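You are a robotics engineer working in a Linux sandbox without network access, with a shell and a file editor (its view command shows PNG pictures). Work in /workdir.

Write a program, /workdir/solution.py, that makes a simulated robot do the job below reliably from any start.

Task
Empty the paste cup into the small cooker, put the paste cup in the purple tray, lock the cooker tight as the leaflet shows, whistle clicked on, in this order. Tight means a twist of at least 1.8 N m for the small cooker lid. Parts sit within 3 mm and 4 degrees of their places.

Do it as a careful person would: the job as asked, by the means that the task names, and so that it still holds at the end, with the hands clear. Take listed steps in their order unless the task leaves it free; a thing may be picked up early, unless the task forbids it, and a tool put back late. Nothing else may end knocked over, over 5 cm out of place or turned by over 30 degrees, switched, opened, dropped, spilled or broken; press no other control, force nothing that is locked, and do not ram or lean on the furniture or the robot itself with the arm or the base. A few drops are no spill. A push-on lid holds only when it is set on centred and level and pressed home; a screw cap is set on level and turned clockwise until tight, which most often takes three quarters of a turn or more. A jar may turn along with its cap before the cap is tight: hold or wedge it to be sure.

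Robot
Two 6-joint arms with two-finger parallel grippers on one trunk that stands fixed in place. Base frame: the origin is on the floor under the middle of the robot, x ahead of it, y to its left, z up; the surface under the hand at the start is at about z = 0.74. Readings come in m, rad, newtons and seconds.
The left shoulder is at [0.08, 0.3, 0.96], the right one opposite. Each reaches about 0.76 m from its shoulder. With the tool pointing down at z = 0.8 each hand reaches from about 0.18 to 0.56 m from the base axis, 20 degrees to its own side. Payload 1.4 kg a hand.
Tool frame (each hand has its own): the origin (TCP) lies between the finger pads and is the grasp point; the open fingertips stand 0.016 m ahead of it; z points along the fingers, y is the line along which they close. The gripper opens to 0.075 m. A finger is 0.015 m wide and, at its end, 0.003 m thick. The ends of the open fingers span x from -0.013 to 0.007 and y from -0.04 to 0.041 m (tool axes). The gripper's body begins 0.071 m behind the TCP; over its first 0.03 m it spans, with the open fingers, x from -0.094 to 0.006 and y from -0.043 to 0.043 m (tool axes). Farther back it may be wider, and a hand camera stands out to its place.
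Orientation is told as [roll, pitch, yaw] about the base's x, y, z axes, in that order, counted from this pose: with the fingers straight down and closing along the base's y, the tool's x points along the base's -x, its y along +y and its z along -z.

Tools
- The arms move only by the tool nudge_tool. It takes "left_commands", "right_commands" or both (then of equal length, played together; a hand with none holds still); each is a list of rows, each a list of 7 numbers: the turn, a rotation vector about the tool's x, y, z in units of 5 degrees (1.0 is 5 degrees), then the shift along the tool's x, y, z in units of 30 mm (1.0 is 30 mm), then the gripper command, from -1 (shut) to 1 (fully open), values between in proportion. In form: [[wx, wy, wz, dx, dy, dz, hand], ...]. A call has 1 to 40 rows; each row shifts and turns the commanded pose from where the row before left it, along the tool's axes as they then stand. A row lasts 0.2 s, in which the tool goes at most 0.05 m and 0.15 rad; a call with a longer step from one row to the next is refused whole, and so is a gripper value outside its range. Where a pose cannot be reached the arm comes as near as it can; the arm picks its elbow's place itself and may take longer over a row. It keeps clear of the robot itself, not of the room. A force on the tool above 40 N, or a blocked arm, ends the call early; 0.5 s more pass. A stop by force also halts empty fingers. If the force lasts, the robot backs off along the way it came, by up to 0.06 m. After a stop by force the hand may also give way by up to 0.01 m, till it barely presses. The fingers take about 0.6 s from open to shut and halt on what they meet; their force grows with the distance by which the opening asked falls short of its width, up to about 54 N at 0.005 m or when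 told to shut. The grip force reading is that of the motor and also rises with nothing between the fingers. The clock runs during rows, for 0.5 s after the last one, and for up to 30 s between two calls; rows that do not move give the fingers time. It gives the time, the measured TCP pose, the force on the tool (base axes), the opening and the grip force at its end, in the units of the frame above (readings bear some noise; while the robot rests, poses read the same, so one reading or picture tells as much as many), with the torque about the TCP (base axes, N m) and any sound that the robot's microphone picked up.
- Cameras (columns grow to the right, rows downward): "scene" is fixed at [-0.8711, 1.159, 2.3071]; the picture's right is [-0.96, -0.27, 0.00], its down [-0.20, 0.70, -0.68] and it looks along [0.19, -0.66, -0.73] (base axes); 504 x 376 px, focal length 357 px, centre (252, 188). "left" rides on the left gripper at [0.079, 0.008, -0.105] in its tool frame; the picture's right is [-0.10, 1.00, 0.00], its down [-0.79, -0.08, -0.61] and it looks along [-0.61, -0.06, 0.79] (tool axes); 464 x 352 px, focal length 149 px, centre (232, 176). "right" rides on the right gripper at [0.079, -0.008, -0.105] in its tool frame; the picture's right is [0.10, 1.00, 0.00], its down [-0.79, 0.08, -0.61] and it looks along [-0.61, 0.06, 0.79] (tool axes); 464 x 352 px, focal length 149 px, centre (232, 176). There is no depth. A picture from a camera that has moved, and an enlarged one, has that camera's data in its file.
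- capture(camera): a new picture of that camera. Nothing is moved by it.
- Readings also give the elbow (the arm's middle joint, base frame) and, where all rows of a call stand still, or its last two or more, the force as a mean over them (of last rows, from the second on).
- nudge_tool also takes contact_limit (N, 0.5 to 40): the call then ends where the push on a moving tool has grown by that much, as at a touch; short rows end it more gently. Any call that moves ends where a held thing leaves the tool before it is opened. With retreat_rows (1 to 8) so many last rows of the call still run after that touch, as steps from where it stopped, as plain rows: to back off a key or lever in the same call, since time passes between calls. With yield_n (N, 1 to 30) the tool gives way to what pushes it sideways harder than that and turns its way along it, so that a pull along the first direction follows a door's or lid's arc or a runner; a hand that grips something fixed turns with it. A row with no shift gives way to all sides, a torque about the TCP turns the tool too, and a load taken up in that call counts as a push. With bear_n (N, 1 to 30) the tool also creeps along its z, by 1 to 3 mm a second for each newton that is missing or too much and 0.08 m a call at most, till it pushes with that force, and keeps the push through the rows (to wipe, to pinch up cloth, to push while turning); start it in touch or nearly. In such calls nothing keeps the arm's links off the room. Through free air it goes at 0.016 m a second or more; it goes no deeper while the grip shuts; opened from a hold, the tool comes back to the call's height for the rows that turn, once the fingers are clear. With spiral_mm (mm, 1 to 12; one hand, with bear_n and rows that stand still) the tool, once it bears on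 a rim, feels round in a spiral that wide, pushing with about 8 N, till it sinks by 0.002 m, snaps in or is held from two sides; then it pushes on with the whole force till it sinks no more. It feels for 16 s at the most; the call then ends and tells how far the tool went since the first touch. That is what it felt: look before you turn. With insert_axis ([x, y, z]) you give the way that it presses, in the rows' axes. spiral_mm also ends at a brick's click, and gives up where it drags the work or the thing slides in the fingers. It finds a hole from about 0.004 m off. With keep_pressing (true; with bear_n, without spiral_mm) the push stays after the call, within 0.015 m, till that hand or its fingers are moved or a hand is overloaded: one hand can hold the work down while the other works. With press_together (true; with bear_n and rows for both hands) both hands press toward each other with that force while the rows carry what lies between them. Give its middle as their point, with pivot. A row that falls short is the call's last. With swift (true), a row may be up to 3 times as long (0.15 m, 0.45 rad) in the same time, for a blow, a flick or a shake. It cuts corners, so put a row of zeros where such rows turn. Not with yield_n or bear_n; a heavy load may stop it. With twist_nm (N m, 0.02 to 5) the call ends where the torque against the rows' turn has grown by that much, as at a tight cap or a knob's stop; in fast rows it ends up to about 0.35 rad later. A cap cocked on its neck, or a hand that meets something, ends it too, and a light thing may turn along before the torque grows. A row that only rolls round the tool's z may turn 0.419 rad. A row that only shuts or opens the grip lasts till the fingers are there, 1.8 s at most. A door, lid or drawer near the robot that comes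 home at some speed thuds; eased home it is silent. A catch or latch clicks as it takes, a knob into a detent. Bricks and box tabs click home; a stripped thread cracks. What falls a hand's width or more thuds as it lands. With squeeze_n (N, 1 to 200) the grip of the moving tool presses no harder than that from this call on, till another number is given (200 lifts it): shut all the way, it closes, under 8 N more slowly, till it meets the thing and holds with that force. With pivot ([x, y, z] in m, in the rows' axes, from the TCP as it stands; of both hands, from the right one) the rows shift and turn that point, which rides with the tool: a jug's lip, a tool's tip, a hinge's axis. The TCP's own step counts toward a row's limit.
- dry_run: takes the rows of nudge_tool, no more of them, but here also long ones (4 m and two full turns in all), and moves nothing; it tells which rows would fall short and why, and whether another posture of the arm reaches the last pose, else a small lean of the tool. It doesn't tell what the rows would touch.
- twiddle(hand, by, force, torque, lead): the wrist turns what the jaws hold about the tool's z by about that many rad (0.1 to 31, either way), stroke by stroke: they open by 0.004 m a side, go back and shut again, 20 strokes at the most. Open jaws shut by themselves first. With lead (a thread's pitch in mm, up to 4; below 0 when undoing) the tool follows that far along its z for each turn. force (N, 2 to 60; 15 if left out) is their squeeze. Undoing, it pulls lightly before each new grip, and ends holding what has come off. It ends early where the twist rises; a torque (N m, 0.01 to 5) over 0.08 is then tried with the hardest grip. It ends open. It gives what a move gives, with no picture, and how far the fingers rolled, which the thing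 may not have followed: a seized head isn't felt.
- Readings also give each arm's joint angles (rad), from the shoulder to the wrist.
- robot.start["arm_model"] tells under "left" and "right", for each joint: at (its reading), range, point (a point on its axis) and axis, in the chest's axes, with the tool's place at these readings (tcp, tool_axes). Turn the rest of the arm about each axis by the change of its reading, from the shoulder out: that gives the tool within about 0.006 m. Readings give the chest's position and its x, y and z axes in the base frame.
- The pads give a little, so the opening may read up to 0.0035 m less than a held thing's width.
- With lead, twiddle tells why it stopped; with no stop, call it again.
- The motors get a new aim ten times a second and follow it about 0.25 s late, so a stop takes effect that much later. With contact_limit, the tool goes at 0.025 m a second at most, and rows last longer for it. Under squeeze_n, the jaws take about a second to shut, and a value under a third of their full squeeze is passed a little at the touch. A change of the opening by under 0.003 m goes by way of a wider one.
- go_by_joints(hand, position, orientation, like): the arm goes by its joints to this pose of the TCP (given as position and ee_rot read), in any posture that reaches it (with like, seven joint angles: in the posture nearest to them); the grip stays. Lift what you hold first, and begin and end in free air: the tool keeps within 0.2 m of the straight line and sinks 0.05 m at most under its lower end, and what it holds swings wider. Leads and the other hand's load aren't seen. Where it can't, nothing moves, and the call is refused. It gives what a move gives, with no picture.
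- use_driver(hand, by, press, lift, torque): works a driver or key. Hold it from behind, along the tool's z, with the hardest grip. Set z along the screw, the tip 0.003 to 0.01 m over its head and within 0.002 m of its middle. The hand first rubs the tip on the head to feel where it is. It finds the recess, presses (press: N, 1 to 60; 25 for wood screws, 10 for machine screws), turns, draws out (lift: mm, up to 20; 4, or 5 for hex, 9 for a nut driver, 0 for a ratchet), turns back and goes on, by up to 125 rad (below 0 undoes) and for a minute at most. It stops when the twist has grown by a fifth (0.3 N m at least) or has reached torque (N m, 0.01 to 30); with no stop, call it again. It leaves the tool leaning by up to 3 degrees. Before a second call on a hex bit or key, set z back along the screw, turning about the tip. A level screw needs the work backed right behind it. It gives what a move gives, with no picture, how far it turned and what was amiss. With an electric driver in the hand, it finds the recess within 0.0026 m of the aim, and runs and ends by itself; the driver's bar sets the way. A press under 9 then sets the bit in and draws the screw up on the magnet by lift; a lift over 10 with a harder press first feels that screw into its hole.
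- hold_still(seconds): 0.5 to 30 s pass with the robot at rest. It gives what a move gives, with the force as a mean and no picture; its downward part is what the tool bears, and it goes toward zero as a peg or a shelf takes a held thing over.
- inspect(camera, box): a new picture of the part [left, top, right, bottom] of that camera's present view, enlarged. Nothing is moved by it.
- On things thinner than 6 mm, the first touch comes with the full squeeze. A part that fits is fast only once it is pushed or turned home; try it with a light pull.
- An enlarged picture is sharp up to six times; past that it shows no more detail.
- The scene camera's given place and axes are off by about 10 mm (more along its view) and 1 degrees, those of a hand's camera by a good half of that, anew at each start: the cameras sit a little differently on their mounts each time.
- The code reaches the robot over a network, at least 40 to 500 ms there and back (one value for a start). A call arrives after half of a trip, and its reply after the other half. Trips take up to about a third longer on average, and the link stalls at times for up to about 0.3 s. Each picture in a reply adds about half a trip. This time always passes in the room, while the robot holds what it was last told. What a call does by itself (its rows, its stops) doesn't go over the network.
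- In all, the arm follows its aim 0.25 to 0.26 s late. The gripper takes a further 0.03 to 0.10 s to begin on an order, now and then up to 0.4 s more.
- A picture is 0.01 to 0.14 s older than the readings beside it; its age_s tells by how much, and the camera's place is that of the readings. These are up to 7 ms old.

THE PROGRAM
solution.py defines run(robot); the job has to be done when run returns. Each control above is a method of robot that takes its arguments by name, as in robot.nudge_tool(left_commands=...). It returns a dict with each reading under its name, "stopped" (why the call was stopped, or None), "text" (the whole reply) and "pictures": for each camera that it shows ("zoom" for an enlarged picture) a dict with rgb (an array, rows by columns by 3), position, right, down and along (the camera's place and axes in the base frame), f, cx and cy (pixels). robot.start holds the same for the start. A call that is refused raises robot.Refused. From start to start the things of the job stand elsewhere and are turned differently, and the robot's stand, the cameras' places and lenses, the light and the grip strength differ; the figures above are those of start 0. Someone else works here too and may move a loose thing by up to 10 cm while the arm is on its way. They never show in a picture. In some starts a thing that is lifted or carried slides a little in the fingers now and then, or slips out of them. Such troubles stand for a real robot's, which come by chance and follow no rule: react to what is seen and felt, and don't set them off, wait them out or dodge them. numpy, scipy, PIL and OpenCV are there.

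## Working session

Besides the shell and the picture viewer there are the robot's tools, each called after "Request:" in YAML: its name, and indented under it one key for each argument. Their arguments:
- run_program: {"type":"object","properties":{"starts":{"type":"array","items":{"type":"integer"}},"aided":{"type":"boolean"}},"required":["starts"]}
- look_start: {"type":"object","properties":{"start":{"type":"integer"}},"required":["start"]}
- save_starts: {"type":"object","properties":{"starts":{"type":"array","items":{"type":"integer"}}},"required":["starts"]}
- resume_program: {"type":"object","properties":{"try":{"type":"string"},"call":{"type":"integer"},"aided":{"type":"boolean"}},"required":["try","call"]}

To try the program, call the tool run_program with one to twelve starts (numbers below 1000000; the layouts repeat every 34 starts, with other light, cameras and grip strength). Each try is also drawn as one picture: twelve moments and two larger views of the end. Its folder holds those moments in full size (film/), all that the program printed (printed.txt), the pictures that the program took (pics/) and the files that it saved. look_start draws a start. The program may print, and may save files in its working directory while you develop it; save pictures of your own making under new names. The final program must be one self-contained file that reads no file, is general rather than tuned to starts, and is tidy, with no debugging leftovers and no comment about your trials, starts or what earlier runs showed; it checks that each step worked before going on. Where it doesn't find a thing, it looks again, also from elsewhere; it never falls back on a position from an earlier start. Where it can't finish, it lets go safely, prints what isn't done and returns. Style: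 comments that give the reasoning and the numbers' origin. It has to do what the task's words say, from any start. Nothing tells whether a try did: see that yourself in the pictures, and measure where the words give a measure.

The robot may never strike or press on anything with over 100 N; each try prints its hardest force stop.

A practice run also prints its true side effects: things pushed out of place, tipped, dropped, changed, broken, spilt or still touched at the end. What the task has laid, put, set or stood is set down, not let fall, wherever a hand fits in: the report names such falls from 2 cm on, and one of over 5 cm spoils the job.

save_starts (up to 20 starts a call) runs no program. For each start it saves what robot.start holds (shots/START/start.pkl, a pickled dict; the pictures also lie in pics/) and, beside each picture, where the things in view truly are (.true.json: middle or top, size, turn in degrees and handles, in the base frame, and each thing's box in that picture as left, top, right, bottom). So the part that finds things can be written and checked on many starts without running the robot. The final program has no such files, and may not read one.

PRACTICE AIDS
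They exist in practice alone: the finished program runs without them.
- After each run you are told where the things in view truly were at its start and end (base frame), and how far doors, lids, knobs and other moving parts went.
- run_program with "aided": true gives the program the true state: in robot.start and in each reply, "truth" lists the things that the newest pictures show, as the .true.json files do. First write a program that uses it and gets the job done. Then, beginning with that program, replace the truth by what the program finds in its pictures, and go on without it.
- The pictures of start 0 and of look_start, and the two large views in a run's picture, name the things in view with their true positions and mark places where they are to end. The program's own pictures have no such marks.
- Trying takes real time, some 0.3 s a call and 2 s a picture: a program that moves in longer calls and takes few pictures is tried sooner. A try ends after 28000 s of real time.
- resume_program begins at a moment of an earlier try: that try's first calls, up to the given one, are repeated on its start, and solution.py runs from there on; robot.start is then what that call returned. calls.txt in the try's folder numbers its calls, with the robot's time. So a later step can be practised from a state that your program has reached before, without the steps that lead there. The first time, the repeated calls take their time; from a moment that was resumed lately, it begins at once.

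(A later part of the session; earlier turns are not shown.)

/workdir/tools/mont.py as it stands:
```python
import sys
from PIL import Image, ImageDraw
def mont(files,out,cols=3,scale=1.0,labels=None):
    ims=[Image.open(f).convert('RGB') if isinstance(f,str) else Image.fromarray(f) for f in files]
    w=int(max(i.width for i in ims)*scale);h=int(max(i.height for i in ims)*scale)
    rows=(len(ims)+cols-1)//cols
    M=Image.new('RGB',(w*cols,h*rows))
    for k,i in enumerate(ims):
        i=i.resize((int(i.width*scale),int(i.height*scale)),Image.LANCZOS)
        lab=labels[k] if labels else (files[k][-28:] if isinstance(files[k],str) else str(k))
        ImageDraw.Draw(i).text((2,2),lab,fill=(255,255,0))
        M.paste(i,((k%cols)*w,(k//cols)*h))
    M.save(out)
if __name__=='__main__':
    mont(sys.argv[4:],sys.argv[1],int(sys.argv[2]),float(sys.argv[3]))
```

Request:
run_program:
  starts: [30,31,32,33,0,4,7,10]
  aided: true

```text
start 30: the program ran to its end; ended at 512 s after 211 calls; force stops 0; side effects: none; picture: runs/043_start30/film.png
truly, at the start (base frame, m): paste cup middle [0.379, -0.274, 0.776], turned -89.0 degrees; small cooker middle [0.459, -0.107, 0.794], turned 150.0 degrees; kanji tray top [0.45, 0.262, 0.744], turned 72.0 degrees; gasket middle [0.397, 0.279, 0.757], turned 72.0 degrees; small cooker lid middle [0.459, -0.415, 0.765], turned 180.0 degrees; red-topped whistle middle [0.512, 0.179, 0.759], turned -108.0 degrees; purple tray middle [0.45, 0.262, 0.747], turned 72.0 degrees; leaflet middle [0.737, -0.135, 0.873], turned -90.0 degrees
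truly, at the end (base frame, m): paste cup middle [0.379, -0.274, 0.776], turned -89.0 degrees; small cooker middle [0.459, -0.109, 0.794], turned 144.0 degrees; kanji tray top [0.45, 0.263, 0.744], turned 72.0 degrees; small cooker lid middle [0.441, -0.137, 0.863], turned 176.0 degrees; red-topped whistle middle [0.504, -0.141, 0.89], turned -123.0 degrees; purple tray middle [0.45, 0.263, 0.747], turned 72.0 degrees
Trouble: dropped.
Trouble: the gasket does not lie in its seat.
Trouble: dropped.
Trouble: stopped in row 12 (right hand): the held thing left the tool; the commanded pose is now the measured one.
Trouble: dropped.
All steps are done.

start 31: the program ran to its end; ended at 431 s after 170 calls; force stops 0; side effects: none; picture: runs/043_start31/film.png
truly, at the start (base frame, m): paste cup middle [0.437, -0.22, 0.776], turned -101.0 degrees; small cooker middle [0.509, -0.057, 0.794], turned 150.0 degrees; kanji tray top [0.476, 0.295, 0.744], turned -9.0 degrees; gasket middle [0.485, 0.349, 0.757], turned -9.0 degrees; small cooker lid middle [0.496, -0.372, 0.765], turned -175.0 degrees; red-topped whistle middle [0.403, 0.221, 0.759], turned 171.0 degrees; purple tray middle [0.476, 0.295, 0.747], turned -9.0 degrees; leaflet middle [0.787, -0.085, 0.873], turned -90.0 degrees
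truly, at the end (base frame, m): paste cup middle [0.436, -0.22, 0.776], turned -101.0 degrees; small cooker middle [0.51, -0.059, 0.794], turned 149.0 degrees; small cooker lid middle [0.495, -0.083, 0.863], turned 176.0 degrees; red-topped whistle middle [0.484, 0.018, 0.755], turned 18.0 degrees; purple tray middle [0.476, 0.295, 0.747], turned -9.0 degrees
Trouble: dropped.
Trouble: dropped.
Trouble: dropped.
Trouble: something is in the way of the hand.
Trouble: something is in the way of the hand.
Trouble: something is in the way of the hand.
All steps are done.

start 32: the program ran to its end; ended at 589 s after 296 calls; force stops 0; side effects: none; picture: runs/043_start32/film.png
truly, at the start (base frame, m): paste cup middle [0.466, -0.221, 0.776], turned -169.0 degrees; small cooker middle [0.548, -0.072, 0.794], turned 3.0 degrees; kanji tray top [0.556, 0.258, 0.744], turned -77.0 degrees; gasket middle [0.609, 0.27, 0.757], turned -77.0 degrees; small cooker lid middle [0.529, -0.492, 0.765], turned 73.0 degrees; red-topped whistle middle [0.46, 0.298, 0.759], turned 103.0 degrees; purple tray middle [0.556, 0.258, 0.747], turned -77.0 degrees
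truly, at the end (base frame, m): paste cup middle [0.466, -0.221, 0.776], turned -169.0 degrees; small cooker middle [0.544, -0.074, 0.794], turned 2.0 degrees; kanji tray top [0.556, 0.258, 0.744], turned -77.0 degrees; small cooker lid middle [0.543, -0.044, 0.863], turned 30.0 degrees; red-topped whistle middle [0.489, -0.075, 0.89], turned -72.0 degrees
Trouble: dropped.
Trouble: dropped.
Trouble: stopped in row 10 (right hand): the held thing left the tool; the commanded pose is now the measured one.
Trouble: dropped.
Trouble: the whistle has not clicked on.
All steps are done.

start 33: the program ran to its end; ended at 434 s after 181 calls; force stops 0; side effects: none; picture: runs/043_start33/film.png
truly, at the start (base frame, m): paste cup middle [0.402, -0.157, 0.776], turned -7.0 degrees; small cooker middle [0.479, 0.023, 0.794], turned 176.0 degrees; kanji tray top [0.509, 0.32, 0.744], turned -86.0 degrees; gasket middle [0.564, 0.324, 0.757], turned -86.0 degrees; small cooker lid middle [0.483, -0.323, 0.765], turned -176.0 degrees; red-topped whistle middle [0.42, 0.374, 0.759], turned 94.0 degrees; purple tray middle [0.509, 0.32, 0.747], turned -86.0 degrees
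truly, at the end (base frame, m): paste cup middle [0.402, -0.157, 0.776], turned -7.0 degrees; small cooker middle [0.479, 0.023, 0.794], turned 177.0 degrees; gasket middle [0.534, 0.02, 0.848], turned 164.0 degrees; small cooker lid middle [0.455, -0.096, 0.806], turned -172.0 degrees; red-topped whistle middle [0.512, -0.109, 0.841], turned -105.0 degrees; purple tray middle [0.509, 0.32, 0.747], turned -86.0 degrees
Trouble: dropped.
Trouble: dropped.
Trouble: no grasp leads on with the lid.
Trouble: no grasp leads on with the lid.
Trouble: no grasp leads on with the lid.
Trouble: dropped.
All steps are done.

start 0: the program ran to its end; ended at 536 s after 237 calls; force stops 0; side effects: none; picture: runs/043_start0/film.png
truly, at the start (base frame, m): paste cup middle [0.437, -0.315, 0.776], turned -90.0 degrees; small cooker middle [0.509, -0.157, 0.794], turned 150.0 degrees; kanji tray top [0.491, 0.119, 0.744], turned -93.0 degrees; gasket middle [0.546, 0.115, 0.757], turned -93.0 degrees; small cooker lid middle [0.468, -0.527, 0.765], turned -145.0 degrees; red-topped whistle middle [0.41, 0.184, 0.759], turned 87.0 degrees; purple tray middle [0.491, 0.119, 0.747], turned -93.0 degrees; leaflet middle [0.787, -0.185, 0.873], turned -90.0 degrees
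truly, at the end (base frame, m): paste cup middle [0.427, -0.324, 0.776], turned -84.0 degrees; small cooker middle [0.51, -0.157, 0.794], turned 150.0 degrees; kanji tray top [0.491, 0.119, 0.744], turned -93.0 degrees; gasket middle [0.557, -0.183, 0.848], turned -136.0 degrees; small cooker lid middle [0.444, -0.268, 0.805], turned 168.0 degrees; red-topped whistle middle [0.493, -0.298, 0.841], turned 84.0 degrees
Trouble: dropped.
Trouble: dropped.
Trouble: the lid is not where it was.
Trouble: no grasp leads on with the lid.
Trouble: no grasp leads on with the lid.
Trouble: dropped.
All steps are done.

start 4: the program ran to its end; ended at 514 s after 236 calls; force stops 0; side effects: none; picture: runs/043_start4/film.png
truly, at the start (base frame, m): paste cup middle [0.378, -0.295, 0.776], turned -91.0 degrees; small cooker middle [0.459, -0.107, 0.794], turned 150.0 degrees; kanji tray top [0.444, 0.246, 0.744], turned -171.0 degrees; gasket middle [0.453, 0.192, 0.757], turned -171.0 degrees; small cooker lid middle [0.454, -0.471, 0.765], turned 176.0 degrees; red-topped whistle middle [0.49, 0.34, 0.759], turned 9.0 degrees; purple tray middle [0.444, 0.246, 0.747], turned -171.0 degrees; leaflet middle [0.737, -0.135, 0.873], turned -90.0 degrees
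truly, at the end (base frame, m): paste cup middle [0.386, -0.29, 0.776], turned -97.0 degrees; small cooker middle [0.459, -0.107, 0.794], turned 150.0 degrees; kanji tray top [0.444, 0.246, 0.744], turned -171.0 degrees; small cooker lid middle [0.444, -0.134, 0.863], turned 179.0 degrees; red-topped whistle middle [0.507, -0.135, 0.89], turned -6.0 degrees; purple tray middle [0.444, 0.246, 0.747], turned -171.0 degrees
Trouble: dropped.
Trouble: dropped.
Trouble: stopped in row 10 (left hand): the held thing left the tool; the commanded pose is now the measured one.
Trouble: dropped.
All steps are done.

start 7: the program ran to its end; ended at 259 s after 99 calls; force stops 0; side effects: none; picture: runs/043_start7/film.png
truly, at the start (base frame, m): paste cup middle [0.443, -0.171, 0.776], turned -85.0 degrees; small cooker middle [0.503, -0.011, 0.794], turned 153.0 degrees; gasket middle [0.483, 0.397, 0.757], turned 101.0 degrees; small cooker lid middle [0.501, -0.331, 0.765], turned 176.0 degrees; red-topped whistle middle [0.632, 0.365, 0.759], turned -79.0 degrees; purple tray middle [0.537, 0.408, 0.747], turned 101.0 degrees
truly, at the end (base frame, m): paste cup middle [0.442, -0.166, 0.776], turned -84.0 degrees; small cooker middle [0.503, -0.011, 0.794], turned 153.0 degrees; kanji tray top [0.537, 0.408, 0.744], turned 101.0 degrees; gasket middle [0.553, -0.037, 0.848], turned -34.0 degrees; small cooker lid middle [0.538, -0.183, 0.76], turned 125.0 degrees; red-topped whistle middle [0.632, 0.365, 0.759], turned -79.0 degrees; purple tray middle [0.537, 0.408, 0.747], turned 101.0 degrees
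Trouble: dropped.
Trouble: the lid is not where it was.
Trouble: no grasp leads on with the lid.
Trouble: dropped.
Trouble: not found: lid.
All steps are done.

start 10: the program ran to its end; ended at 365 s after 162 calls; force stops 0; side effects: none; picture: runs/043_start10/film.png
truly, at the start (base frame, m): paste cup middle [0.395, -0.183, 0.776], turned -85.0 degrees; small cooker middle [0.459, -0.007, 0.794], turned 150.0 degrees; kanji tray top [0.452, 0.349, 0.744], turned -171.0 degrees; gasket middle [0.461, 0.295, 0.757], turned -171.0 degrees; small cooker lid middle [0.527, -0.431, 0.765], turned 18.0 degrees; red-topped whistle middle [0.498, 0.442, 0.759], turned 9.0 degrees; purple tray middle [0.452, 0.349, 0.747], turned -171.0 degrees; leaflet middle [0.737, -0.035, 0.873], turned -90.0 degrees
truly, at the end (base frame, m): paste cup middle [0.395, -0.183, 0.776], turned -85.0 degrees; small cooker middle [0.461, -0.01, 0.794], turned 144.0 degrees; kanji tray top [0.452, 0.349, 0.744], turned -171.0 degrees; small cooker lid middle [0.443, -0.038, 0.863], turned 176.0 degrees; red-topped whistle middle [0.505, -0.042, 0.89], turned -45.0 degrees; purple tray middle [0.452, 0.349, 0.747], turned -171.0 degrees
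Trouble: dropped.
Trouble: dropped.
Trouble: dropped.
All steps are done.
```

```bash
cd /workdir; for d in runs/043_*; do echo "== $d"; grep -hE "DROP|TRUTH|RESULT|TROUBLE|LOST" $d/say.txt | cut -c1-170; done
```

```text
== runs/043_start0
 17  48.5    DROP gasket high (0.437,-0.308,0.790) rel pot (-0.123,-0.124,0.050)
 19  52.4    TROUBLE dropped
 19  52.4 LOST gasket (0.437,-0.309,0.791)
 52 129.5 TRUTH gasket ([0.557, -0.183, 0.848], 'tilt', 0, 'yaw', -136.0, [0.845, 0.851]) pot (0.556,-0.184,0.740)
RESULT gasket True
 62 155.4  DROP lid high (0.563,-0.185,0.892) rel pot (0.004,0.000,0.152)
 64 159.7  TROUBLE dropped
 64 159.7 LOST lid (0.573,-0.182,0.910)
 81 215.2   TROUBLE the lid is not where it was
 95 262.2  TROUBLE no grasp leads on with the lid
103 277.9  TROUBLE no grasp leads on with the lid
103 277.9 TRUTH lid ([0.442, -0.268, 0.806], 'tilt', 49, 'yaw', 168.0, [0.683, 0.929]) pot (0.557,-0.185,0.740)
RESULT lid False
125 323.5   DROP whistle hover (0.500,-0.293,0.855) rel pot (-0.057,-0.108,0.115)
127 328.3   TROUBLE dropped
127 328.3 LOST whistle (0.500,-0.293,0.855)
235 526.7 TRUTH whistle ([0.493, -0.298, 0.841], 'tilt', 49, 'yaw', 84.0, [0.818, 0.864]) pot (0.557,-0.184,0.740)
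RESULT whistle True
== runs/043_start10
 18  42.6    DROP gasket high (0.381,-0.157,0.790) rel pot (-0.129,-0.122,0.050)
 20  46.1    TROUBLE dropped
 20  46.1 LOST gasket (0.381,-0.157,0.790)
 51 118.7 TRUTH gasket ([0.509, -0.037, 0.848], 'tilt', 0, 'yaw', -178.0, [0.845, 0.851]) pot (0.507,-0.035,0.740)
RESULT gasket True
 65 153.9   DROP lid high (0.463,-0.443,0.791) rel pot (-0.044,-0.408,0.051)
 67 157.0   TROUBLE dropped
 67 157.0 LOST lid (0.468,-0.446,0.801)
104 238.2 TRUTH lid ([0.443, -0.038, 0.863], 'tilt', 0, 'yaw', 176.0, [0.838, 0.888]) pot (0.505,-0.042,0.740)
RESULT lid True
116 266.6  DROP whistle high (0.505,-0.042,0.939) rel pot (-0.002,-0.002,0.198)
118 270.6  TROUBLE dropped
118 270.6 LOST whistle (0.505,-0.042,0.939)
161 358.0 TRUTH whistle ([0.505, -0.042, 0.89], 'tilt', 0, 'yaw', -45.0, [0.875, 0.906]) pot (0.505,-0.042,0.740)
RESULT whistle True
== runs/043_start30
 25  57.6    DROP gasket travel 0.35 (0.494,0.148,0.840) rel pot (-0.035,0.270,0.100)
 27  60.5    TROUBLE dropped
 27  60.5 LOST gasket (0.494,0.148,0.841)
 63 133.3  TROUBLE the gasket does not lie in its seat
 68 145.6 TRUTH gasket ([0.508, -0.136, 0.848], 'tilt', 0, 'yaw', 41.0, [0.845, 0.851]) pot (0.506,-0.134,0.740)
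RESULT gasket True
 78 171.3  DROP lid high (0.512,-0.130,0.889) rel pot (-0.001,0.004,0.149)
 80 175.2  TROUBLE dropped
 80 175.2 LOST lid (0.519,-0.127,0.895)
104 257.4     TROUBLE stopped in row 12 (right hand): the held thing left the tool; the commanded pose is now the measured one
104 257.4 LOST lid (0.493,-0.159,0.929)
147 375.8 TRUTH lid ([0.441, -0.136, 0.863], 'tilt', 0, 'yaw', 176.0, [0.838, 0.888]) pot (0.503,-0.141,0.740)
RESULT lid True
161 401.8    DROP whistle travel 0.42 (0.548,0.040,0.868) rel pot (0.043,0.181,0.129)
163 404.6    TROUBLE dropped
163 404.6 LOST whistle (0.549,0.041,0.870)
210 504.9 TRUTH whistle ([0.504, -0.141, 0.89], 'tilt', 0, 'yaw', -123.0, [0.875, 0.906]) pot (0.503,-0.141,0.740)
RESULT whistle True
== runs/043_start31
 15  27.1    DROP gasket travel 0.88 (0.576,-0.034,0.893) rel pot (0.020,0.050,0.153)
 17  29.8    TROUBLE dropped
 17  29.8 LOST gasket (0.576,-0.034,0.893)
 48  99.7 TRUTH gasket ([0.558, -0.085, 0.848], 'tilt', 180, 'yaw', 36.0, [0.845, 0.851]) pot (0.556,-0.085,0.740)
RESULT gasket True
 57 122.1    DROP lid travel 0.62 (0.593,-0.230,0.876) rel pot (0.034,-0.146,0.135)
 59 124.8    TROUBLE dropped
 59 124.8 LOST lid (0.607,-0.228,0.890)
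 96 216.1 TRUTH lid ([0.494, -0.083, 0.863], 'tilt', 0, 'yaw', 178.0, [0.838, 0.888]) pot (0.556,-0.085,0.740)
RESULT lid True
106 238.0    DROP whistle travel 0.75 (0.550,-0.010,0.903) rel pot (-0.008,0.075,0.163)
108 240.7    TROUBLE dropped
108 240.7 LOST whistle (0.550,-0.010,0.903)
128 305.0   TROUBLE something is in the way of the hand
148 363.9   TROUBLE something is in the way of the hand
168 422.2   TROUBLE something is in the way of the hand
168 422.2 TRUTH whistle ([0.484, 0.018, 0.755], 'tilt', 0, 'yaw', 18.0, [0.74, 0.771]) pot (0.556,-0.087,0.740)
RESULT whistle False
== runs/043_start32
 19  41.3  DROP gasket high (0.492,-0.076,0.900) rel pot (-0.000,-0.001,0.160)
 21  45.3  TROUBLE dropped
 21  45.3 LOST gasket (0.493,-0.077,0.900)
 33  78.6 TRUTH gasket ([0.494, -0.073, 0.848], 'tilt', 0, 'yaw', -70.0, [0.845, 0.851]) pot (0.494,-0.075,0.740)
RESULT gasket True
 46 111.3  DROP lid high (0.492,-0.074,0.887) rel pot (-0.001,0.001,0.147)
 48 114.9  TROUBLE dropped
 48 114.9 LOST lid (0.503,-0.068,0.900)
 66 163.2     TROUBLE stopped in row 10 (right hand): the held thing left the tool; the commanded pose is now the measured one
 66 163.2 LOST lid (0.504,-0.069,0.910)
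104 245.0 TRUTH lid ([0.544, -0.044, 0.863], 'tilt', 0, 'yaw', 31.0, [0.838, 0.888]) pot (0.491,-0.076,0.740)
RESULT lid True
122 280.8   DROP whistle hover (0.490,-0.079,0.891) rel pot (0.001,-0.001,0.152)
124 284.8   TROUBLE dropped
244 473.7  TROUBLE the whistle has not clicked on
295 582.0 TRUTH whistle ([0.489, -0.075, 0.89], 'tilt', 0, 'yaw', -72.0, [0.875, 0.906]) pot (0.490,-0.076,0.740)
RESULT whistle True
== runs/043_start33
 17  35.4  DROP gasket high (0.534,0.020,0.896) rel pot (-0.002,-0.000,0.156)
 19  39.3  TROUBLE dropped
 19  39.3 LOST gasket (0.535,0.020,0.896)
 60 120.1 TRUTH gasket ([0.533, 0.02, 0.848], 'tilt', 0, 'yaw', 164.0, [0.845, 0.851]) pot (0.533,0.019,0.740)
RESULT gasket True
 82 155.8   DROP lid hover (0.535,0.020,0.855) rel pot (0.001,0.001,0.115)
 84 159.5   TROUBLE dropped
 84 159.5 LOST lid (0.544,0.025,0.860)
101 220.1  TROUBLE no grasp leads on with the lid
110 240.7  TROUBLE no grasp leads on with the lid
117 256.5  TROUBLE no grasp leads on with the lid
117 256.5 TRUTH lid ([0.455, -0.096, 0.806], 'tilt', 49, 'yaw', -172.0, [0.683, 0.929]) pot (0.533,0.019,0.740)
RESULT lid False
128 305.5   DROP whistle high (0.442,0.123,0.790) rel pot (-0.093,0.103,0.050)
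130 308.9   TROUBLE dropped
130 308.9 LOST whistle (0.443,0.123,0.790)
180 426.8 TRUTH whistle ([0.512, -0.109, 0.841], 'tilt', 49, 'yaw', -105.0, [0.82, 0.863]) pot (0.533,0.020,0.740)
RESULT whistle True
== runs/043_start4
 17  32.0  DROP gasket high (0.508,-0.134,0.903) rel pot (-0.001,-0.000,0.163)
 19  35.8  TROUBLE dropped
 19  35.8 LOST gasket (0.508,-0.134,0.903)
 49  96.5 TRUTH gasket ([0.506, -0.135, 0.848], 'tilt', 0, 'yaw', 171.0, [0.845, 0.851]) pot (0.506,-0.135,0.740)
RESULT gasket True
 71 132.0   DROP lid hover (0.510,-0.134,0.863) rel pot (0.003,0.002,0.122)
 73 135.6   TROUBLE dropped
 73 135.6 LOST lid (0.517,-0.132,0.873)
124 252.0 TRUTH lid ([0.444, -0.134, 0.863], 'tilt', 0, 'yaw', 179.0, [0.838, 0.888]) pot (0.506,-0.134,0.740)
RESULT lid True
133 271.2     TROUBLE stopped in row 10 (left hand): the held thing left the tool; the commanded pose is now the measured one
133 271.2 LOST whistle (0.491,0.337,0.805)
161 336.0    DROP whistle travel 0.55 (0.592,0.090,0.874) rel pot (0.084,0.227,0.135)
163 338.8    TROUBLE dropped
163 338.8 LOST whistle (0.593,0.089,0.875)
235 507.3 TRUTH whistle ([0.507, -0.135, 0.89], 'tilt', 0, 'yaw', -6.0, [0.875, 0.906]) pot (0.506,-0.134,0.740)
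RESULT whistle True
== runs/043_start7
 19  46.8    DROP gasket travel 0.87 (0.559,0.028,0.902) rel pot (0.007,0.062,0.162)
 21  49.8    TROUBLE dropped
 21  49.8 LOST gasket (0.561,0.027,0.904)
 52 119.3 TRUTH gasket ([0.553, -0.037, 0.848], 'tilt', 180, 'yaw', -34.0, [0.845, 0.851]) pot (0.551,-0.036,0.740)
RESULT gasket True
 56 126.9   TROUBLE the lid is not where it was
 66 150.6  TROUBLE no grasp leads on with the lid
 80 186.8    DROP lid travel 0.62 (0.584,-0.102,0.922) rel pot (0.034,-0.068,0.182)
 82 189.8    TROUBLE dropped
 82 189.8 LOST lid (0.593,-0.098,0.932)
 97 245.4   TROUBLE not found: lid
 97 245.4 TRUTH lid ([0.538, -0.183, 0.76], 'tilt', 175, 'yaw', 125.0, [0.723, 0.797]) pot (0.551,-0.036,0.740)
RESULT lid False
```

```bash
cd /workdir; sed -n '/RESULT gasket/,/DROP lid/p' runs/043_start7/say.txt | cut -c1-190
```

```text
RESULT gasket True
 52 119.3 set_lid
 52 119.3  pick right lid 
 53 123.2   travel r (0.462,-0.328,0.884) t20 miss(-0.0,-0.2,-0.2,0.1,-0.9,0.2)
 54 123.2   + r pot s0.2 at(0.5532,-0.0320,0.7398)y153.3 l0.1 err(2.1,3.5,-0.2)y0.3 0.74/0.15 !5
 54 123.2   + r lid s0.7 at(0.5667,-0.3314,0.7400)y176.0 l0.2 err(3.4,3.9,-0.0)y0.0 0.80/0.75 0.96/0.26 !8
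 54 123.2   + r cup s0.9 at(0.4446,-0.1628,0.7410) l0.5 err(1.6,8.2,1.0) 0.73/0.66 !1
 54 123.2   + r gasket s0.5 at(0.5522,-0.0345,0.8466) l0.1 tilt180 mid(-0.8,2.5,1.6) 0.48/0.51 !12
 55 126.9   straight r to(0.461,-0.324,0.820) miss(0.2,0.5,-0.8) rot(0.3,-0.2,-0.0)
 56 126.9   MISS r lid s0.6 at(0.5657,-0.3320,0.7400)y175.9 l0.2 err(31.5,-75.4,0.0)y1.9 0.25/0.13 0.15/0.03 !1
 56 126.9   TROUBLE the lid is not where it was
 56 126.9 recover  
 57 132.6  travel l (0.297,0.478,1.076) t19 miss(-0.2,-0.4,1.3,-0.2,0.5,-0.3)
 58 134.1  jaws l 75 -> 75.3
 59 137.4  travel r (0.298,-0.481,1.079) t19 miss(-0.2,-0.3,0.6,-0.2,-0.3,-0.5)
 60 138.9  jaws r 75 -> 75.1
 60 138.9  search 
 61 141.3   travel r (0.329,-0.299,1.080) t19 miss(0.2,-0.1,-0.0,0.2,0.0,0.2)
 62 141.3   + r tray s0.7 at(0.5361,0.4026,0.7401)y101.3 l0.1 err(-0.9,-5.4,0.1)y0.3 1.00/1.10 !3
 62 141.3   + r pot s0.6 at(0.5513,-0.0333,0.7397)y152.7 l0.1 err(0.2,2.2,-0.3)y-0.3 0.87/0.46 1.00/1.12 !7
 62 141.3   MISS r lid s0.8 at(0.5658,-0.3321,0.7400)y175.9 l0.2 err(31.7,-75.6,0.0)y1.9 0.87/0.44 0.40/0.21 !0
 62 141.3   + r cup s0.9 at(0.4436,-0.1648,0.7413) l0.5 err(0.6,6.2,1.3) 0.75/0.13 !4
 62 141.3   + r whistle s0.9 at(0.6292,0.3682,0.7441) l0.1 err(-2.8,3.2,0.1) 0.89/0.33 !1
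 62 141.3   + r gasket s1.0 at(0.5527,-0.0330,0.8461) l0.2 tilt180 mid(-0.3,4.0,1.1) 0.99/0.72 !6
 63 146.2   travel l (0.329,0.301,1.079) t20 miss(0.3,-0.4,0.5,-0.3,-0.2,-0.0)
 64 146.2   + l tray s1.0 at(0.5375,0.4046,0.7397)y101.2 l0.1 err(0.5,-3.4,-0.3)y0.2 1.00/1.24 !9
 64 146.2   + l pot s0.5 at(0.5528,-0.0416,0.7395)y152.7 l0.4 err(1.7,-6.1,-0.5)y-0.3 0.84/0.51 1.00/0.93 !5
 64 146.2   MISS l lid s0.7 at(0.5665,-0.3321,0.7400)y175.9 l0.2 err(32.3,-75.6,-0.0)y1.9 0.28/0.12 0.33/-0.23 !1
 64 146.2   + l cup s0.9 at(0.4432,-0.1658,0.7421) l0.7 err(0.2,5.2,2.1) 0.58/0.24 !8
 64 146.2   + l whistle s0.9 at(0.6292,0.3672,0.7444) l0.1 err(-2.8,2.2,0.4) 0.80/0.29 !9
 64 146.2   + l gasket s1.0 at(0.5513,-0.0373,0.8458) l0.3 tilt180 mid(-1.7,-0.3,0.8) 0.95/0.79 !1
 65 150.6   travel r (0.350,-0.100,1.049) t17 miss(0.0,0.4,-0.4,0.4,0.1,-0.2)
 66 150.6   + r tray s0.9 at(0.5374,0.4080,0.7386)y101.2 l0.1 err(0.4,0.0,-1.4)y0.2 1.00/1.17 !2
 66 150.6   + r pot s0.6 at(0.5519,-0.0319,0.7395)y152.2 l0.5 err(0.8,3.6,-0.5)y-0.8 0.81/0.47 1.00/0.71 !3
 66 150.6   + r lid s0.8 at(0.5352,-0.2508,0.7399)y173.8 l0.1 err(1.0,5.8,-0.1)y-0.2 0.90/0.80 0.78/0.59 !1
 66 150.6   MISS r cup s0.9 at(0.4434,-0.1653,0.7419) l0.6 err(0.4,5.7,1.9) 0.90/-0.03 !1
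 66 150.6   + r whistle s0.9 at(0.6286,0.3676,0.7444) l0.1 err(-3.4,2.6,0.4) 0.91/0.36 !3
 66 150.6   + r gasket s0.9 at(0.5524,-0.0331,0.8458) l0.2 tilt180 mid(-0.6,3.9,0.8) 1.00/0.79 !8
 66 150.6 set_lid
 66 150.6  TROUBLE no grasp leads on with the lid
 66 150.6 recover  
 67 157.1  travel l (0.302,0.482,1.076) t19 miss(0.1,1.2,-0.4,0.2,-0.1,0.3)
 68 160.7  travel r (0.301,-0.482,1.081) t20 miss(0.1,0.3,-0.6,0.1,-0.4,0.1)
 68 160.7  search 
 69 163.0   travel r (0.331,-0.300,1.081) t20 miss(-0.1,-0.1,-0.1,-0.2,0.2,-0.0)
 70 163.0   + r tray s0.7 at(0.5379,0.4076,0.7384)y101.3 l0.1 err(0.9,-0.4,-1.6)y0.3 1.00/1.12 !0
 70 163.0   + r pot s0.6 at(0.5512,-0.0322,0.7394)y152.5 l0.4 err(0.1,3.3,-0.6)y-0.5 0.86/0.47 1.00/1.07 !1
 70 163.0   + r lid s0.9 at(0.5359,-0.2522,0.7399)y174.2 l0.1 err(1.7,4.4,-0.1)y0.2 0.91/0.46 0.90/0.20 !4
 70 163.0   MISS r cup s0.9 at(0.4433,-0.1653,0.7418) l0.5 err(0.3,5.7,1.8) 0.85/0.08 !0
 70 163.0   + r whistle s0.9 at(0.6284,0.3675,0.7444) l0.1 err(-3.6,2.5,0.4) 0.87/0.46 !1
 70 163.0   + r gasket s1.0 at(0.5522,-0.0329,0.8459) l0.3 tilt180 mid(-0.8,4.1,0.9) 0.99/0.71 !2
 71 167.3   travel l (0.331,0.298,1.085) t21 miss(-0.1,-0.5,-0.6,-0.1,-0.3,-0.4)
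 72 167.3   + l tray s1.0 at(0.5382,0.4074,0.7383)y101.2 l0.1 err(1.2,-0.6,-1.7)y0.2 0.99/1.24 !0
 72 167.3   + l pot s0.5 at(0.5499,-0.0337,0.7397)y152.8 l0.5 err(-1.2,1.9,-0.3)y-0.2 0.82/0.50 1.00/0.98 !6
 72 167.3   + l lid s0.5 at(0.5348,-0.2575,0.7401)y173.8 l0.1 err(0.6,-0.9,0.1)y-0.2 0.96/0.90 0.82/0.76 !1
 72 167.3   + l cup s0.9 at(0.4430,-0.1654,0.7417) l0.3 err(-0.0,5.6,1.7) 0.69/0.30 !0
 72 167.3   + l whistle s0.9 at(0.6310,0.3655,0.7445) l0.1 err(-1.0,0.5,0.5) 0.78/0.39 !0
 72 167.3   + l gasket s1.0 at(0.5511,-0.0349,0.8467) l0.4 tilt180 mid(-1.8,2.1,1.7) 0.97/0.79 !8
 72 167.3 set_lid
 72 167.3  pick right lid 
 73 171.6   travel r (0.429,-0.246,0.881) t19 miss(-0.1,0.1,-0.2,0.4,0.1,-0.1)
 74 171.6   + r pot s0.2 at(0.5502,-0.0338,0.7399)y152.7 l0.4 err(-0.9,1.7,-0.1)y-0.3 0.79/0.54 !2
 74 171.6   + r lid s0.7 at(0.5353,-0.2559,0.7402)y173.7 l0.3 err(1.1,0.7,0.2)y-0.3 0.79/0.74 0.60/0.26 !1
 74 171.6   + r cup s0.9 at(0.4421,-0.1689,0.7416) l0.4 err(-0.9,2.1,1.6) 0.92/0.11 !1
 74 171.6   + r gasket s0.7 at(0.5508,-0.0347,0.8467) l0.3 tilt180 mid(-2.1,2.3,1.7) 0.92/0.86 !4
 75 175.2   straight r to(0.431,-0.244,0.821) miss(0.1,-0.4,-1.0) rot(0.1,-0.1,-0.2)
 76 175.2   + r lid s0.5 at(0.5346,-0.2558,0.7402)y173.9 l0.3 err(0.4,0.7,0.2)y-0.1 0.83/0.76 1.00/0.25 !2
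 77 178.2   straight r to(0.430,-0.245,0.772) miss(-1.5,-0.5,0.6) rot(0.2,0.2,-0.3)
 77 178.2   settled (-0.5,-0.3,0.3)
 78 179.7   jaws r 0 -> 38.6
 79 182.4   straight r to(0.429,-0.245,0.832) miss(-0.5,-0.7,-5.0) rot(0.1,0.2,0.0)
 79 182.4  carry lid 
 80 186.8    DROP lid travel 0.62 (0.584,-0.102,0.922) rel pot (0.034,-0.068,0.182)
```

```bash
cd /workdir; sed -n '/LOST whistle/,$p' runs/043_start31/say.txt | cut -c1-190 | head -90
```

```text
108 240.7 LOST whistle (0.550,-0.010,0.903)
108 240.7 recover  
109 243.5  straight r to(0.549,-0.011,1.002) miss(-0.0,0.4,-0.0) rot(-0.1,-0.4,-0.0)
109 243.5  travel l (0.300,0.481,1.080) t20 miss(0.1,-0.0,-0.0,-0.0,0.1,-0.1)
110 247.8  travel r (0.297,-0.478,1.084) t20 miss(-0.0,-0.8,-0.1,0.5,-0.1,-0.3)
111 249.1  jaws r 75 -> 74.9
111 249.1  search 
112 252.9   travel r (0.425,-0.086,0.944) t14 miss(0.3,0.9,-1.0,0.1,0.2,-0.2)
113 252.9    detect whistle True 0.72,0.84,0.00,0 0.59,0.70,0.00,93 0.47,0.66,0.00,93 l0
113 252.9   + r whistle s0.8 at(0.4828,0.0160,0.7400) l0.0 err(-1.2,-2.0,-0.0) 0.92/0.87 !0
113 252.9   + r lid s0.8 at(0.5582,-0.0851,0.8379)y177.2 l0.2 err(1.7,0.1,-0.1)y-0.8 0.83/0.56 0.71/1.00 !2
113 252.9   + r cup s0.8 at(0.4363,-0.2158,0.7401) l1.5 err(0.3,4.2,0.1) 0.73/0.55 !2
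113 252.9   + r pot s0.5 at(0.5571,-0.0847,0.7394)y150.0 l0.3 err(1.3,0.3,-0.6)y0.0 0.97/0.99 !4
114 259.9   travel r (0.299,-0.480,1.082) t20 miss(-0.2,0.0,-0.5,0.4,0.1,0.2)
115 263.9   travel l (0.412,0.003,0.987) t15 miss(-0.6,-0.5,0.4,-0.5,0.0,-0.3)
116 263.9   + l tray s0.9 at(0.4781,0.2969,0.7402)y170.3 l0.0 err(2.1,1.9,0.2)y-0.7 0.99/1.23 !2
116 263.9   + l lid s0.8 at(0.5578,-0.0846,0.8378)y177.1 l0.4 err(1.3,0.6,-0.2)y-0.9 0.92/0.61 0.69/0.93 !1
116 263.9   + l cup s0.9 at(0.4346,-0.2181,0.7401) l1.3 err(-1.4,1.9,0.1) 0.83/0.62 !1
116 263.9   + l whistle s0.9 at(0.4845,0.0192,0.7400) l0.0 err(0.5,1.2,-0.0) 0.85/0.71 !2
116 263.9   + l pot s0.7 at(0.5567,-0.0839,0.7395)y150.1 l0.5 err(0.9,1.1,-0.5)y0.1 0.82/0.28 0.90/0.99 !1
116 263.9  look_at whistle
117 268.4   travel l (0.478,0.007,0.876) t13 miss(0.1,0.5,-0.1,0.7,-0.0,-0.2)
118 268.4   + l lid s0.5 at(0.5575,-0.0845,0.8378)y177.2 l0.4 err(1.1,0.7,-0.2)y-0.8 0.65/0.65 1.00/0.78 !3
118 268.4   + l whistle s0.9 at(0.4845,0.0195,0.7399) l0.0 err(0.5,1.5,-0.1) 0.75/0.80 !1
118 268.4   + l pot s0.7 at(0.5563,-0.0842,0.7396)y149.5 l0.4 err(0.6,0.8,-0.4)y-0.5 0.67/0.21 1.00/1.08 !3
119 268.4   detect whistle True 0.66,0.79,0.00,0 0.28,0.69,0.00,93 0.24,0.68,0.00,93 l0
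119 268.4  look_at lid
120 275.6   travel l (0.301,0.481,1.085) t20 miss(-0.1,0.1,-1.2,0.4,-0.0,0.0)
121 279.2   travel r (0.443,-0.128,1.074) t24 miss(-0.0,0.0,0.1,0.3,-0.2,0.1)
122 279.2   + r tray s0.8 at(0.4781,0.2965,0.7402)y170.2 l0.0 err(2.1,1.5,0.2)y-0.8 1.00/1.18 !1
122 279.2   + r lid s0.9 at(0.5576,-0.0843,0.8379)y177.5 l0.3 err(1.1,0.9,-0.1)y-0.5 0.95/0.64 0.76/0.92 !3
122 279.2   + r pot s0.8 at(0.5569,-0.0842,0.7395)y149.6 l0.3 err(1.1,0.8,-0.5)y-0.4 1.00/1.07 !6
123 279.2   + r lid s0.9 at(0.5564,-0.0856,0.8375)y177.1 l0.5 err(-0.1,-0.4,-0.5)y-0.9 0.91/0.66 0.80/0.94 !2
123 279.2   + r pot s0.8 at(0.5559,-0.0857,0.7391)y149.1 l0.3 err(0.1,-0.7,-0.9)y-0.9 0.98/1.14 !2
123 279.2 click_whistle
123 279.2  pick left whistle 
124 298.9   travel l (0.485,0.021,0.873) t40 miss(0.2,-0.6,0.5,-0.5,0.0,0.1)
125 298.9   + l lid s0.7 at(0.5567,-0.0856,0.8374)y177.2 l0.4 err(0.2,-0.5,-0.6)y-0.8 0.71/0.35 0.94/0.38 !1
125 298.9   + l whistle s0.9 at(0.4842,0.0199,0.7400) l0.1 err(0.2,1.9,0.0) 0.96/0.86 !1
125 298.9   + l pot s0.8 at(0.5560,-0.0861,0.7390)y149.1 l0.4 err(0.2,-1.1,-1.0)y-0.9 0.77/0.23 1.00/1.12 !1
126 302.7   straight l to(0.484,0.020,0.801) miss(-0.1,0.7,0.2) rot(-0.2,-0.0,0.0)
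127 302.7   + l whistle s0.9 at(0.4839,0.0199,0.7400) l0.1 err(-0.1,1.9,0.0) 0.96/0.85 !1
128 305.0   straight l to(0.484,0.020,0.760) miss(2.3,-0.2,15.0) rot(-0.4,-0.6,0.2)
128 305.0   TROUBLE something is in the way of the hand
128 305.0 recover  
129 307.4  straight l to(0.486,0.020,0.835) miss(1.2,1.3,-12.1) rot(0.6,0.5,-0.5)
130 312.2  travel l (0.300,0.479,1.079) t20 miss(-0.1,-0.7,1.0,-0.8,0.0,0.3)
131 313.6  jaws l 75 -> 75.0
132 317.0  travel r (0.300,-0.478,1.081) t20 miss(0.1,-0.6,0.5,-0.2,0.1,-0.0)
132 317.0  search 
133 319.2   travel r (0.328,-0.302,1.080) t20 miss(-0.4,-0.8,0.8,-0.3,-0.1,-0.1)
134 319.2   + r tray s0.7 at(0.4780,0.2965,0.7402)y170.3 l0.0 err(2.0,1.5,0.2)y-0.7 1.00/1.20 !1
134 319.2   + r lid s0.8 at(0.5586,-0.0856,0.8377)y176.1 l0.4 err(1.2,0.7,-0.3)y-0.9 0.75/0.64 0.82/0.76 !1
134 319.2   + r cup s0.9 at(0.4348,-0.2173,0.7406) l1.4 err(-1.2,2.7,0.6) 0.82/0.56 !3
134 319.2   + r pot s0.7 at(0.5568,-0.0876,0.7392)y148.3 l0.8 err(0.5,-1.8,-0.8)y-0.7 0.72/0.17 1.00/1.02 !2
135 322.8   travel l (0.328,0.300,1.081) t20 miss(0.0,-0.8,0.5,-0.2,-0.1,-0.3)
136 322.8   + l tray s1.0 at(0.4782,0.2962,0.7402)y170.3 l0.0 err(2.2,1.2,0.2)y-0.7 0.99/1.23 !1
136 322.8   + l lid s0.9 at(0.5585,-0.0860,0.8376)y176.1 l0.5 err(1.1,0.3,-0.4)y-0.9 0.74/0.52 0.91/0.91 !3
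136 322.8   + l cup s0.8 at(0.4355,-0.2172,0.7403) l1.2 err(-0.5,2.8,0.3) 0.96/0.47 !3
136 322.8   + l whistle s0.9 at(0.4842,0.0196,0.7401) l0.1 err(0.2,1.6,0.1) 0.91/0.64 !0
136 322.8   + l pot s0.8 at(0.5576,-0.0871,0.7396)y148.8 l0.4 err(1.3,-1.3,-0.4)y-0.2 0.84/0.19 0.90/0.91 !1
136 322.8  look_at whistle
137 328.0   travel l (0.478,0.004,0.877) t15 miss(-0.1,0.5,-0.1,-0.8,0.1,-0.2)
138 328.0   + l lid s0.6 at(0.5581,-0.0864,0.8382)y176.2 l0.4 err(0.7,-0.2,0.2)y-0.8 0.86/0.63 0.97/0.75 !1
138 328.0   + l whistle s0.9 at(0.4847,0.0193,0.7400) l0.1 err(0.7,1.3,0.0) 0.84/0.78 !2
138 328.0   + l pot s0.8 at(0.5571,-0.0869,0.7398)y148.7 l0.4 err(0.8,-1.1,-0.2)y-0.3 0.72/0.22 1.00/1.14 !1
139 328.0   detect whistle True 0.68,0.76,0.00,0 0.67,0.76,0.00,0 0.67,0.76,0.00,0 l0
139 328.0  look_at lid
140 335.3   travel l (0.301,0.481,1.081) t20 miss(0.1,0.3,-0.5,0.1,0.1,0.2)
141 337.9   travel r (0.445,-0.128,1.073) t24 miss(-0.0,0.3,-0.0,-0.0,-0.2,0.5)
142 337.9   + r tray s0.9 at(0.4777,0.2956,0.7402)y170.1 l0.1 err(1.7,0.6,0.2)y-0.9 0.99/1.19 !1
142 337.9   + r lid s0.9 at(0.5580,-0.0863,0.8382)y176.5 l0.5 err(0.6,-0.1,0.2)y-0.5 0.89/0.64 0.76/0.92 !1
142 337.9   + r pot s0.7 at(0.5576,-0.0872,0.7397)y148.6 l0.5 err(1.3,-1.4,-0.3)y-0.4 1.00/1.11 !5
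143 337.9   + r lid s0.9 at(0.5573,-0.0873,0.8381)y176.2 l0.5 err(-0.2,-1.1,0.1)y-0.8 0.93/0.66 0.80/0.93 !9
143 337.9   + r pot s0.7 at(0.5569,-0.0880,0.7397)y148.4 l0.5 err(0.6,-2.2,-0.3)y-0.6 0.98/1.17 !0
143 337.9 click_whistle
143 337.9  pick left whistle 
144 358.1   travel l (0.485,0.018,0.871) t39 miss(-0.2,-0.1,-0.1,-0.1,0.3,-0.3)
145 358.1   + l lid s0.7 at(0.5573,-0.0874,0.8381)y176.2 l0.5 err(-0.1,-1.1,0.1)y-0.8 0.74/0.35 0.94/0.39 !0
145 358.1   + l whistle s0.9 at(0.4845,0.0194,0.7400) l0.1 err(0.5,1.4,0.0) 0.89/0.85 !0
145 358.1   + l pot s0.8 at(0.5569,-0.0881,0.7396)y148.3 l0.5 err(0.7,-2.3,-0.4)y-0.7 0.68/0.24 0.98/1.15 !1
146 361.6   straight l to(0.485,0.019,0.801) miss(1.0,-0.5,-0.7) rot(-0.2,0.0,0.3)
147 361.6   + l whistle s0.9 at(0.4843,0.0195,0.7400) l0.1 err(0.3,1.5,0.0) 0.94/0.85 !1
148 363.9   straight l to(0.484,0.019,0.760) miss(3.1,-4.2,14.6) rot(-0.1,-2.1,0.5)
148 363.9   TROUBLE something is in the way of the hand
148 363.9 recover  
149 366.3  straight l to(0.487,0.015,0.835) miss(-0.6,3.4,-12.9) rot(0.8,0.8,-1.0)
150 371.1  travel l (0.296,0.480,1.081) t20 miss(-0.2,-0.9,0.7,-0.0,1.1,0.2)
151 372.5  jaws l 75 -> 74.7
152 375.9  travel r (0.301,-0.480,1.080) t19 miss(0.1,0.3,-0.4,0.1,0.0,-0.0)
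```

```bash
cd /workdir; ls runs/043_start31 | head -20; ls runs/043_start31/film; python3 tools/mont.py tmp/m.png 3 0.55 runs/043_start31/v125.jpg runs/043_start31/v127.jpg runs/043_start31/v118.jpg; cat dev/replay.py | head -60
```

```text
calls.txt
film
film.png
log.pkl
pics
printed.txt
say.txt
solution.py
state000.pkl
state005.pkl
state027.pkl
state048.pkl
state072.pkl
state096.pkl
state123.pkl
state143.pkl
state163.pkl
v004.jpg
v005.jpg
v007.jpg
00_0s.png
01_27s.png
02_45s.png
03_70s.png
04_92s.png
05_118s.png
06_144s.png
07_187s.png
08_222s.png
09_279s.png
10_335s.png
11_431s.png
"replay.py rundir from to [things] [-v n,n]: the vision again on logged pictures; from must be a step start"
import sys,re; sys.path[:0]=['/workdir/dev']
from dv import *
def restore(d,n,M,W):
    S=pickle.load(open(d+'/state%03d.pkl'%n,'rb')); W.cov,W.area=S['cov'],S['area']; by={x.name:x for x in (*W.things,*M.arms)}
    for a,x in zip(M.arms,S['arms']): a.__dict__.update(x)
    T=S['things']
    if len(T)==7: T=T[:6]+[(None,None,False,0,[])]+T[6:]; W.cov=np.insert(np.insert(W.cov,[36]*6,0,0),[36]*6,0,1)
    for t,(t.pose,p,t.hidden,t.weight,t.spots,*more) in zip(W.things,T): t.parent=by.get(p); t.handled,t.full=more or (False,False)
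SKIP=None
def steps(d): return [(int(m[1]),m[2]) for m in re.finditer(r'^ *(\d+) +[\d.]+ (survey|empty_cup|stow_cup|seat_gasket|set_lid|tighten|click_whistle)',open(d+'/say.txt').read(),re.M)]
def replay(d,a,b,names=None,show=(),hook=None,quiet=False):
    L=pickle.load(open(d+'/log.pkl','rb')); pics={e['n']:e for e in L['log']}
    L['start']['pictures']=None; F=Fake(L['start']); M=Motors(F); W=World(M); P=Planner(W); a and restore(d,a,M,W); by={t.name:t for t in W.things}; ims=[]; out=[]
    moves=dict(L.get('moves',[])); text=open(d+'/say.txt').read().splitlines(); picking=None; pushed=False
    if not a:
        for e in L['log'][:2]: at(F,M,e); W.calibrate(M.arms[e['h']=='right'])
        W.leaflet.pose=true_pose(L['log'][-1]['truth'],'leaflet')
    for l in text:
        m=re.match(r' *(\d+) +[\d.]+ +(.*)',l)
        if not m: continue
        n,w=int(m[1]),m[2].split()
        if n<a or n>b or not w: continue
        for k in sorted(moves):
            if k<=n:
                r=moves.pop(k)
                if k>a: M.take({**r,'text':''})
        if w[0]=='pick': picking=by[w[2]]
        if w[0]=='LOST': t=by[w[1]]; t.pose=t.parent=None
        if w[0]=='lower' and w[1]=='lid': W.gasket.hidden=True
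        if w[0]=='jaws' and w[2]=='0' and picking:
            arm=M.arms[w[1]=='r']; t=picking; t.handled=True; picking=None; tools=P.holds[t].tools.reshape(-1,4,4); here=invert(t.world())@arm.tool()
            tool=tools[np.argmin(length(difference(here,tools)*[1,1,1,5,5,5]))]
            if 'moves' in L: grip=invert(here); grip=shift(y=-(grip@tool)[1,3])@grip
            else: grip=invert(invert(t.world())@shift(z=.002*(t is W.gasket))@t.world()@tool)
            W.put(t,arm.tool()@grip,slip(1.8,1,.6),arm)
        if w[0]=='push': pushed=True
        if w[0]=='look_at' and pushed: pushed=False; W.loosen(W.pot,spread(0,3,3,0)); W.put(W.lid,W.pot.world()@upright(0,0,LID_SEAT,0),spread(.5,3,1,1),W.pot)
        if w[0]=='release':
            t=by[w[1]]; sup=by.get(w[2]) if len(w)>2 else None
            if sup is None: W.put(t,upright(*origin(t.world())[:2],W.floor(t.world()),heading(t.world())),spread(.3,3,4,.5))
            else: W.put(t,t.world(),spread(2,2,2,2),sup)
        if w[0] in('+','MISS') and n>a and n in pics:
            e=pics[n]; t=by[w[2]]; arm=M.arms[e['h']=='right']
            if 'pic' not in e:
                for x in pics.values(): x.pop('pic',None)
                at(F,M,e); e['pic']=W.shoot(arm)
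            if SKIP and SKIP(W,e,t): continue
            W.note=None; W.scores=''; t0=time.time(); ok=W.find(e['pic'],t); T=true_pose(e['truth'],t.name) if NAMES[t.name] in e['fresh'] else None
            if hook: hook(W,e,t,ok)
            if n in show: ims=[x for x in ims if x[0]!=n]+[(n,overlay(W,e['pic'],e['cam']['rgb'],[x for x in W.things[1:6] if not x.hidden]))]
            if names and t.name not in names: continue
            o=''
            if t.pose is not None and T is not None:
                sup=W.lid if t is W.whistle else W.pot; S=true_pose(e['truth'],sup.name); er=(origin(t.world())-origin(T))*1e3
                low=place(t.world(),t.skin)[:,2].min(); er[2]=(low-T[2,3])*1e3
                o='err(%.1f,%.1f,%.1f) l%.1f/%s'%(*er,lean(t.world())/DEG,e['truth'][NAMES[t.name]].get('tilt'))+(' y%.1f'%(wrap(2*(heading(t.world())-heading(T)))/DEG/2) if t.turns else '')
                if t is not sup and length(origin(T-S)[:2])<.03: o+=' REL(%.1f,%.1f)'%tuple(er[:2]-origin(sup.world()-S)[:2]*1e3)
            out.append('%d %s %s %s%s s%.1f %s %s'%(n,'+' if ok else 'MISS',e['h'][0],t.name,'*' if t.holder() else '',0 if t.pose is None else W.visible(e['pic'],t,t.world())[1],o,'' if W.note is None else ' '.join('%.2f/%.2f'%x for x in W.note[0])+' !%d'%W.note[1])+' %s %.1fs'%(W.scores,time.time()-t0))
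            if not quiet: print(out[-1],flush=True)
```

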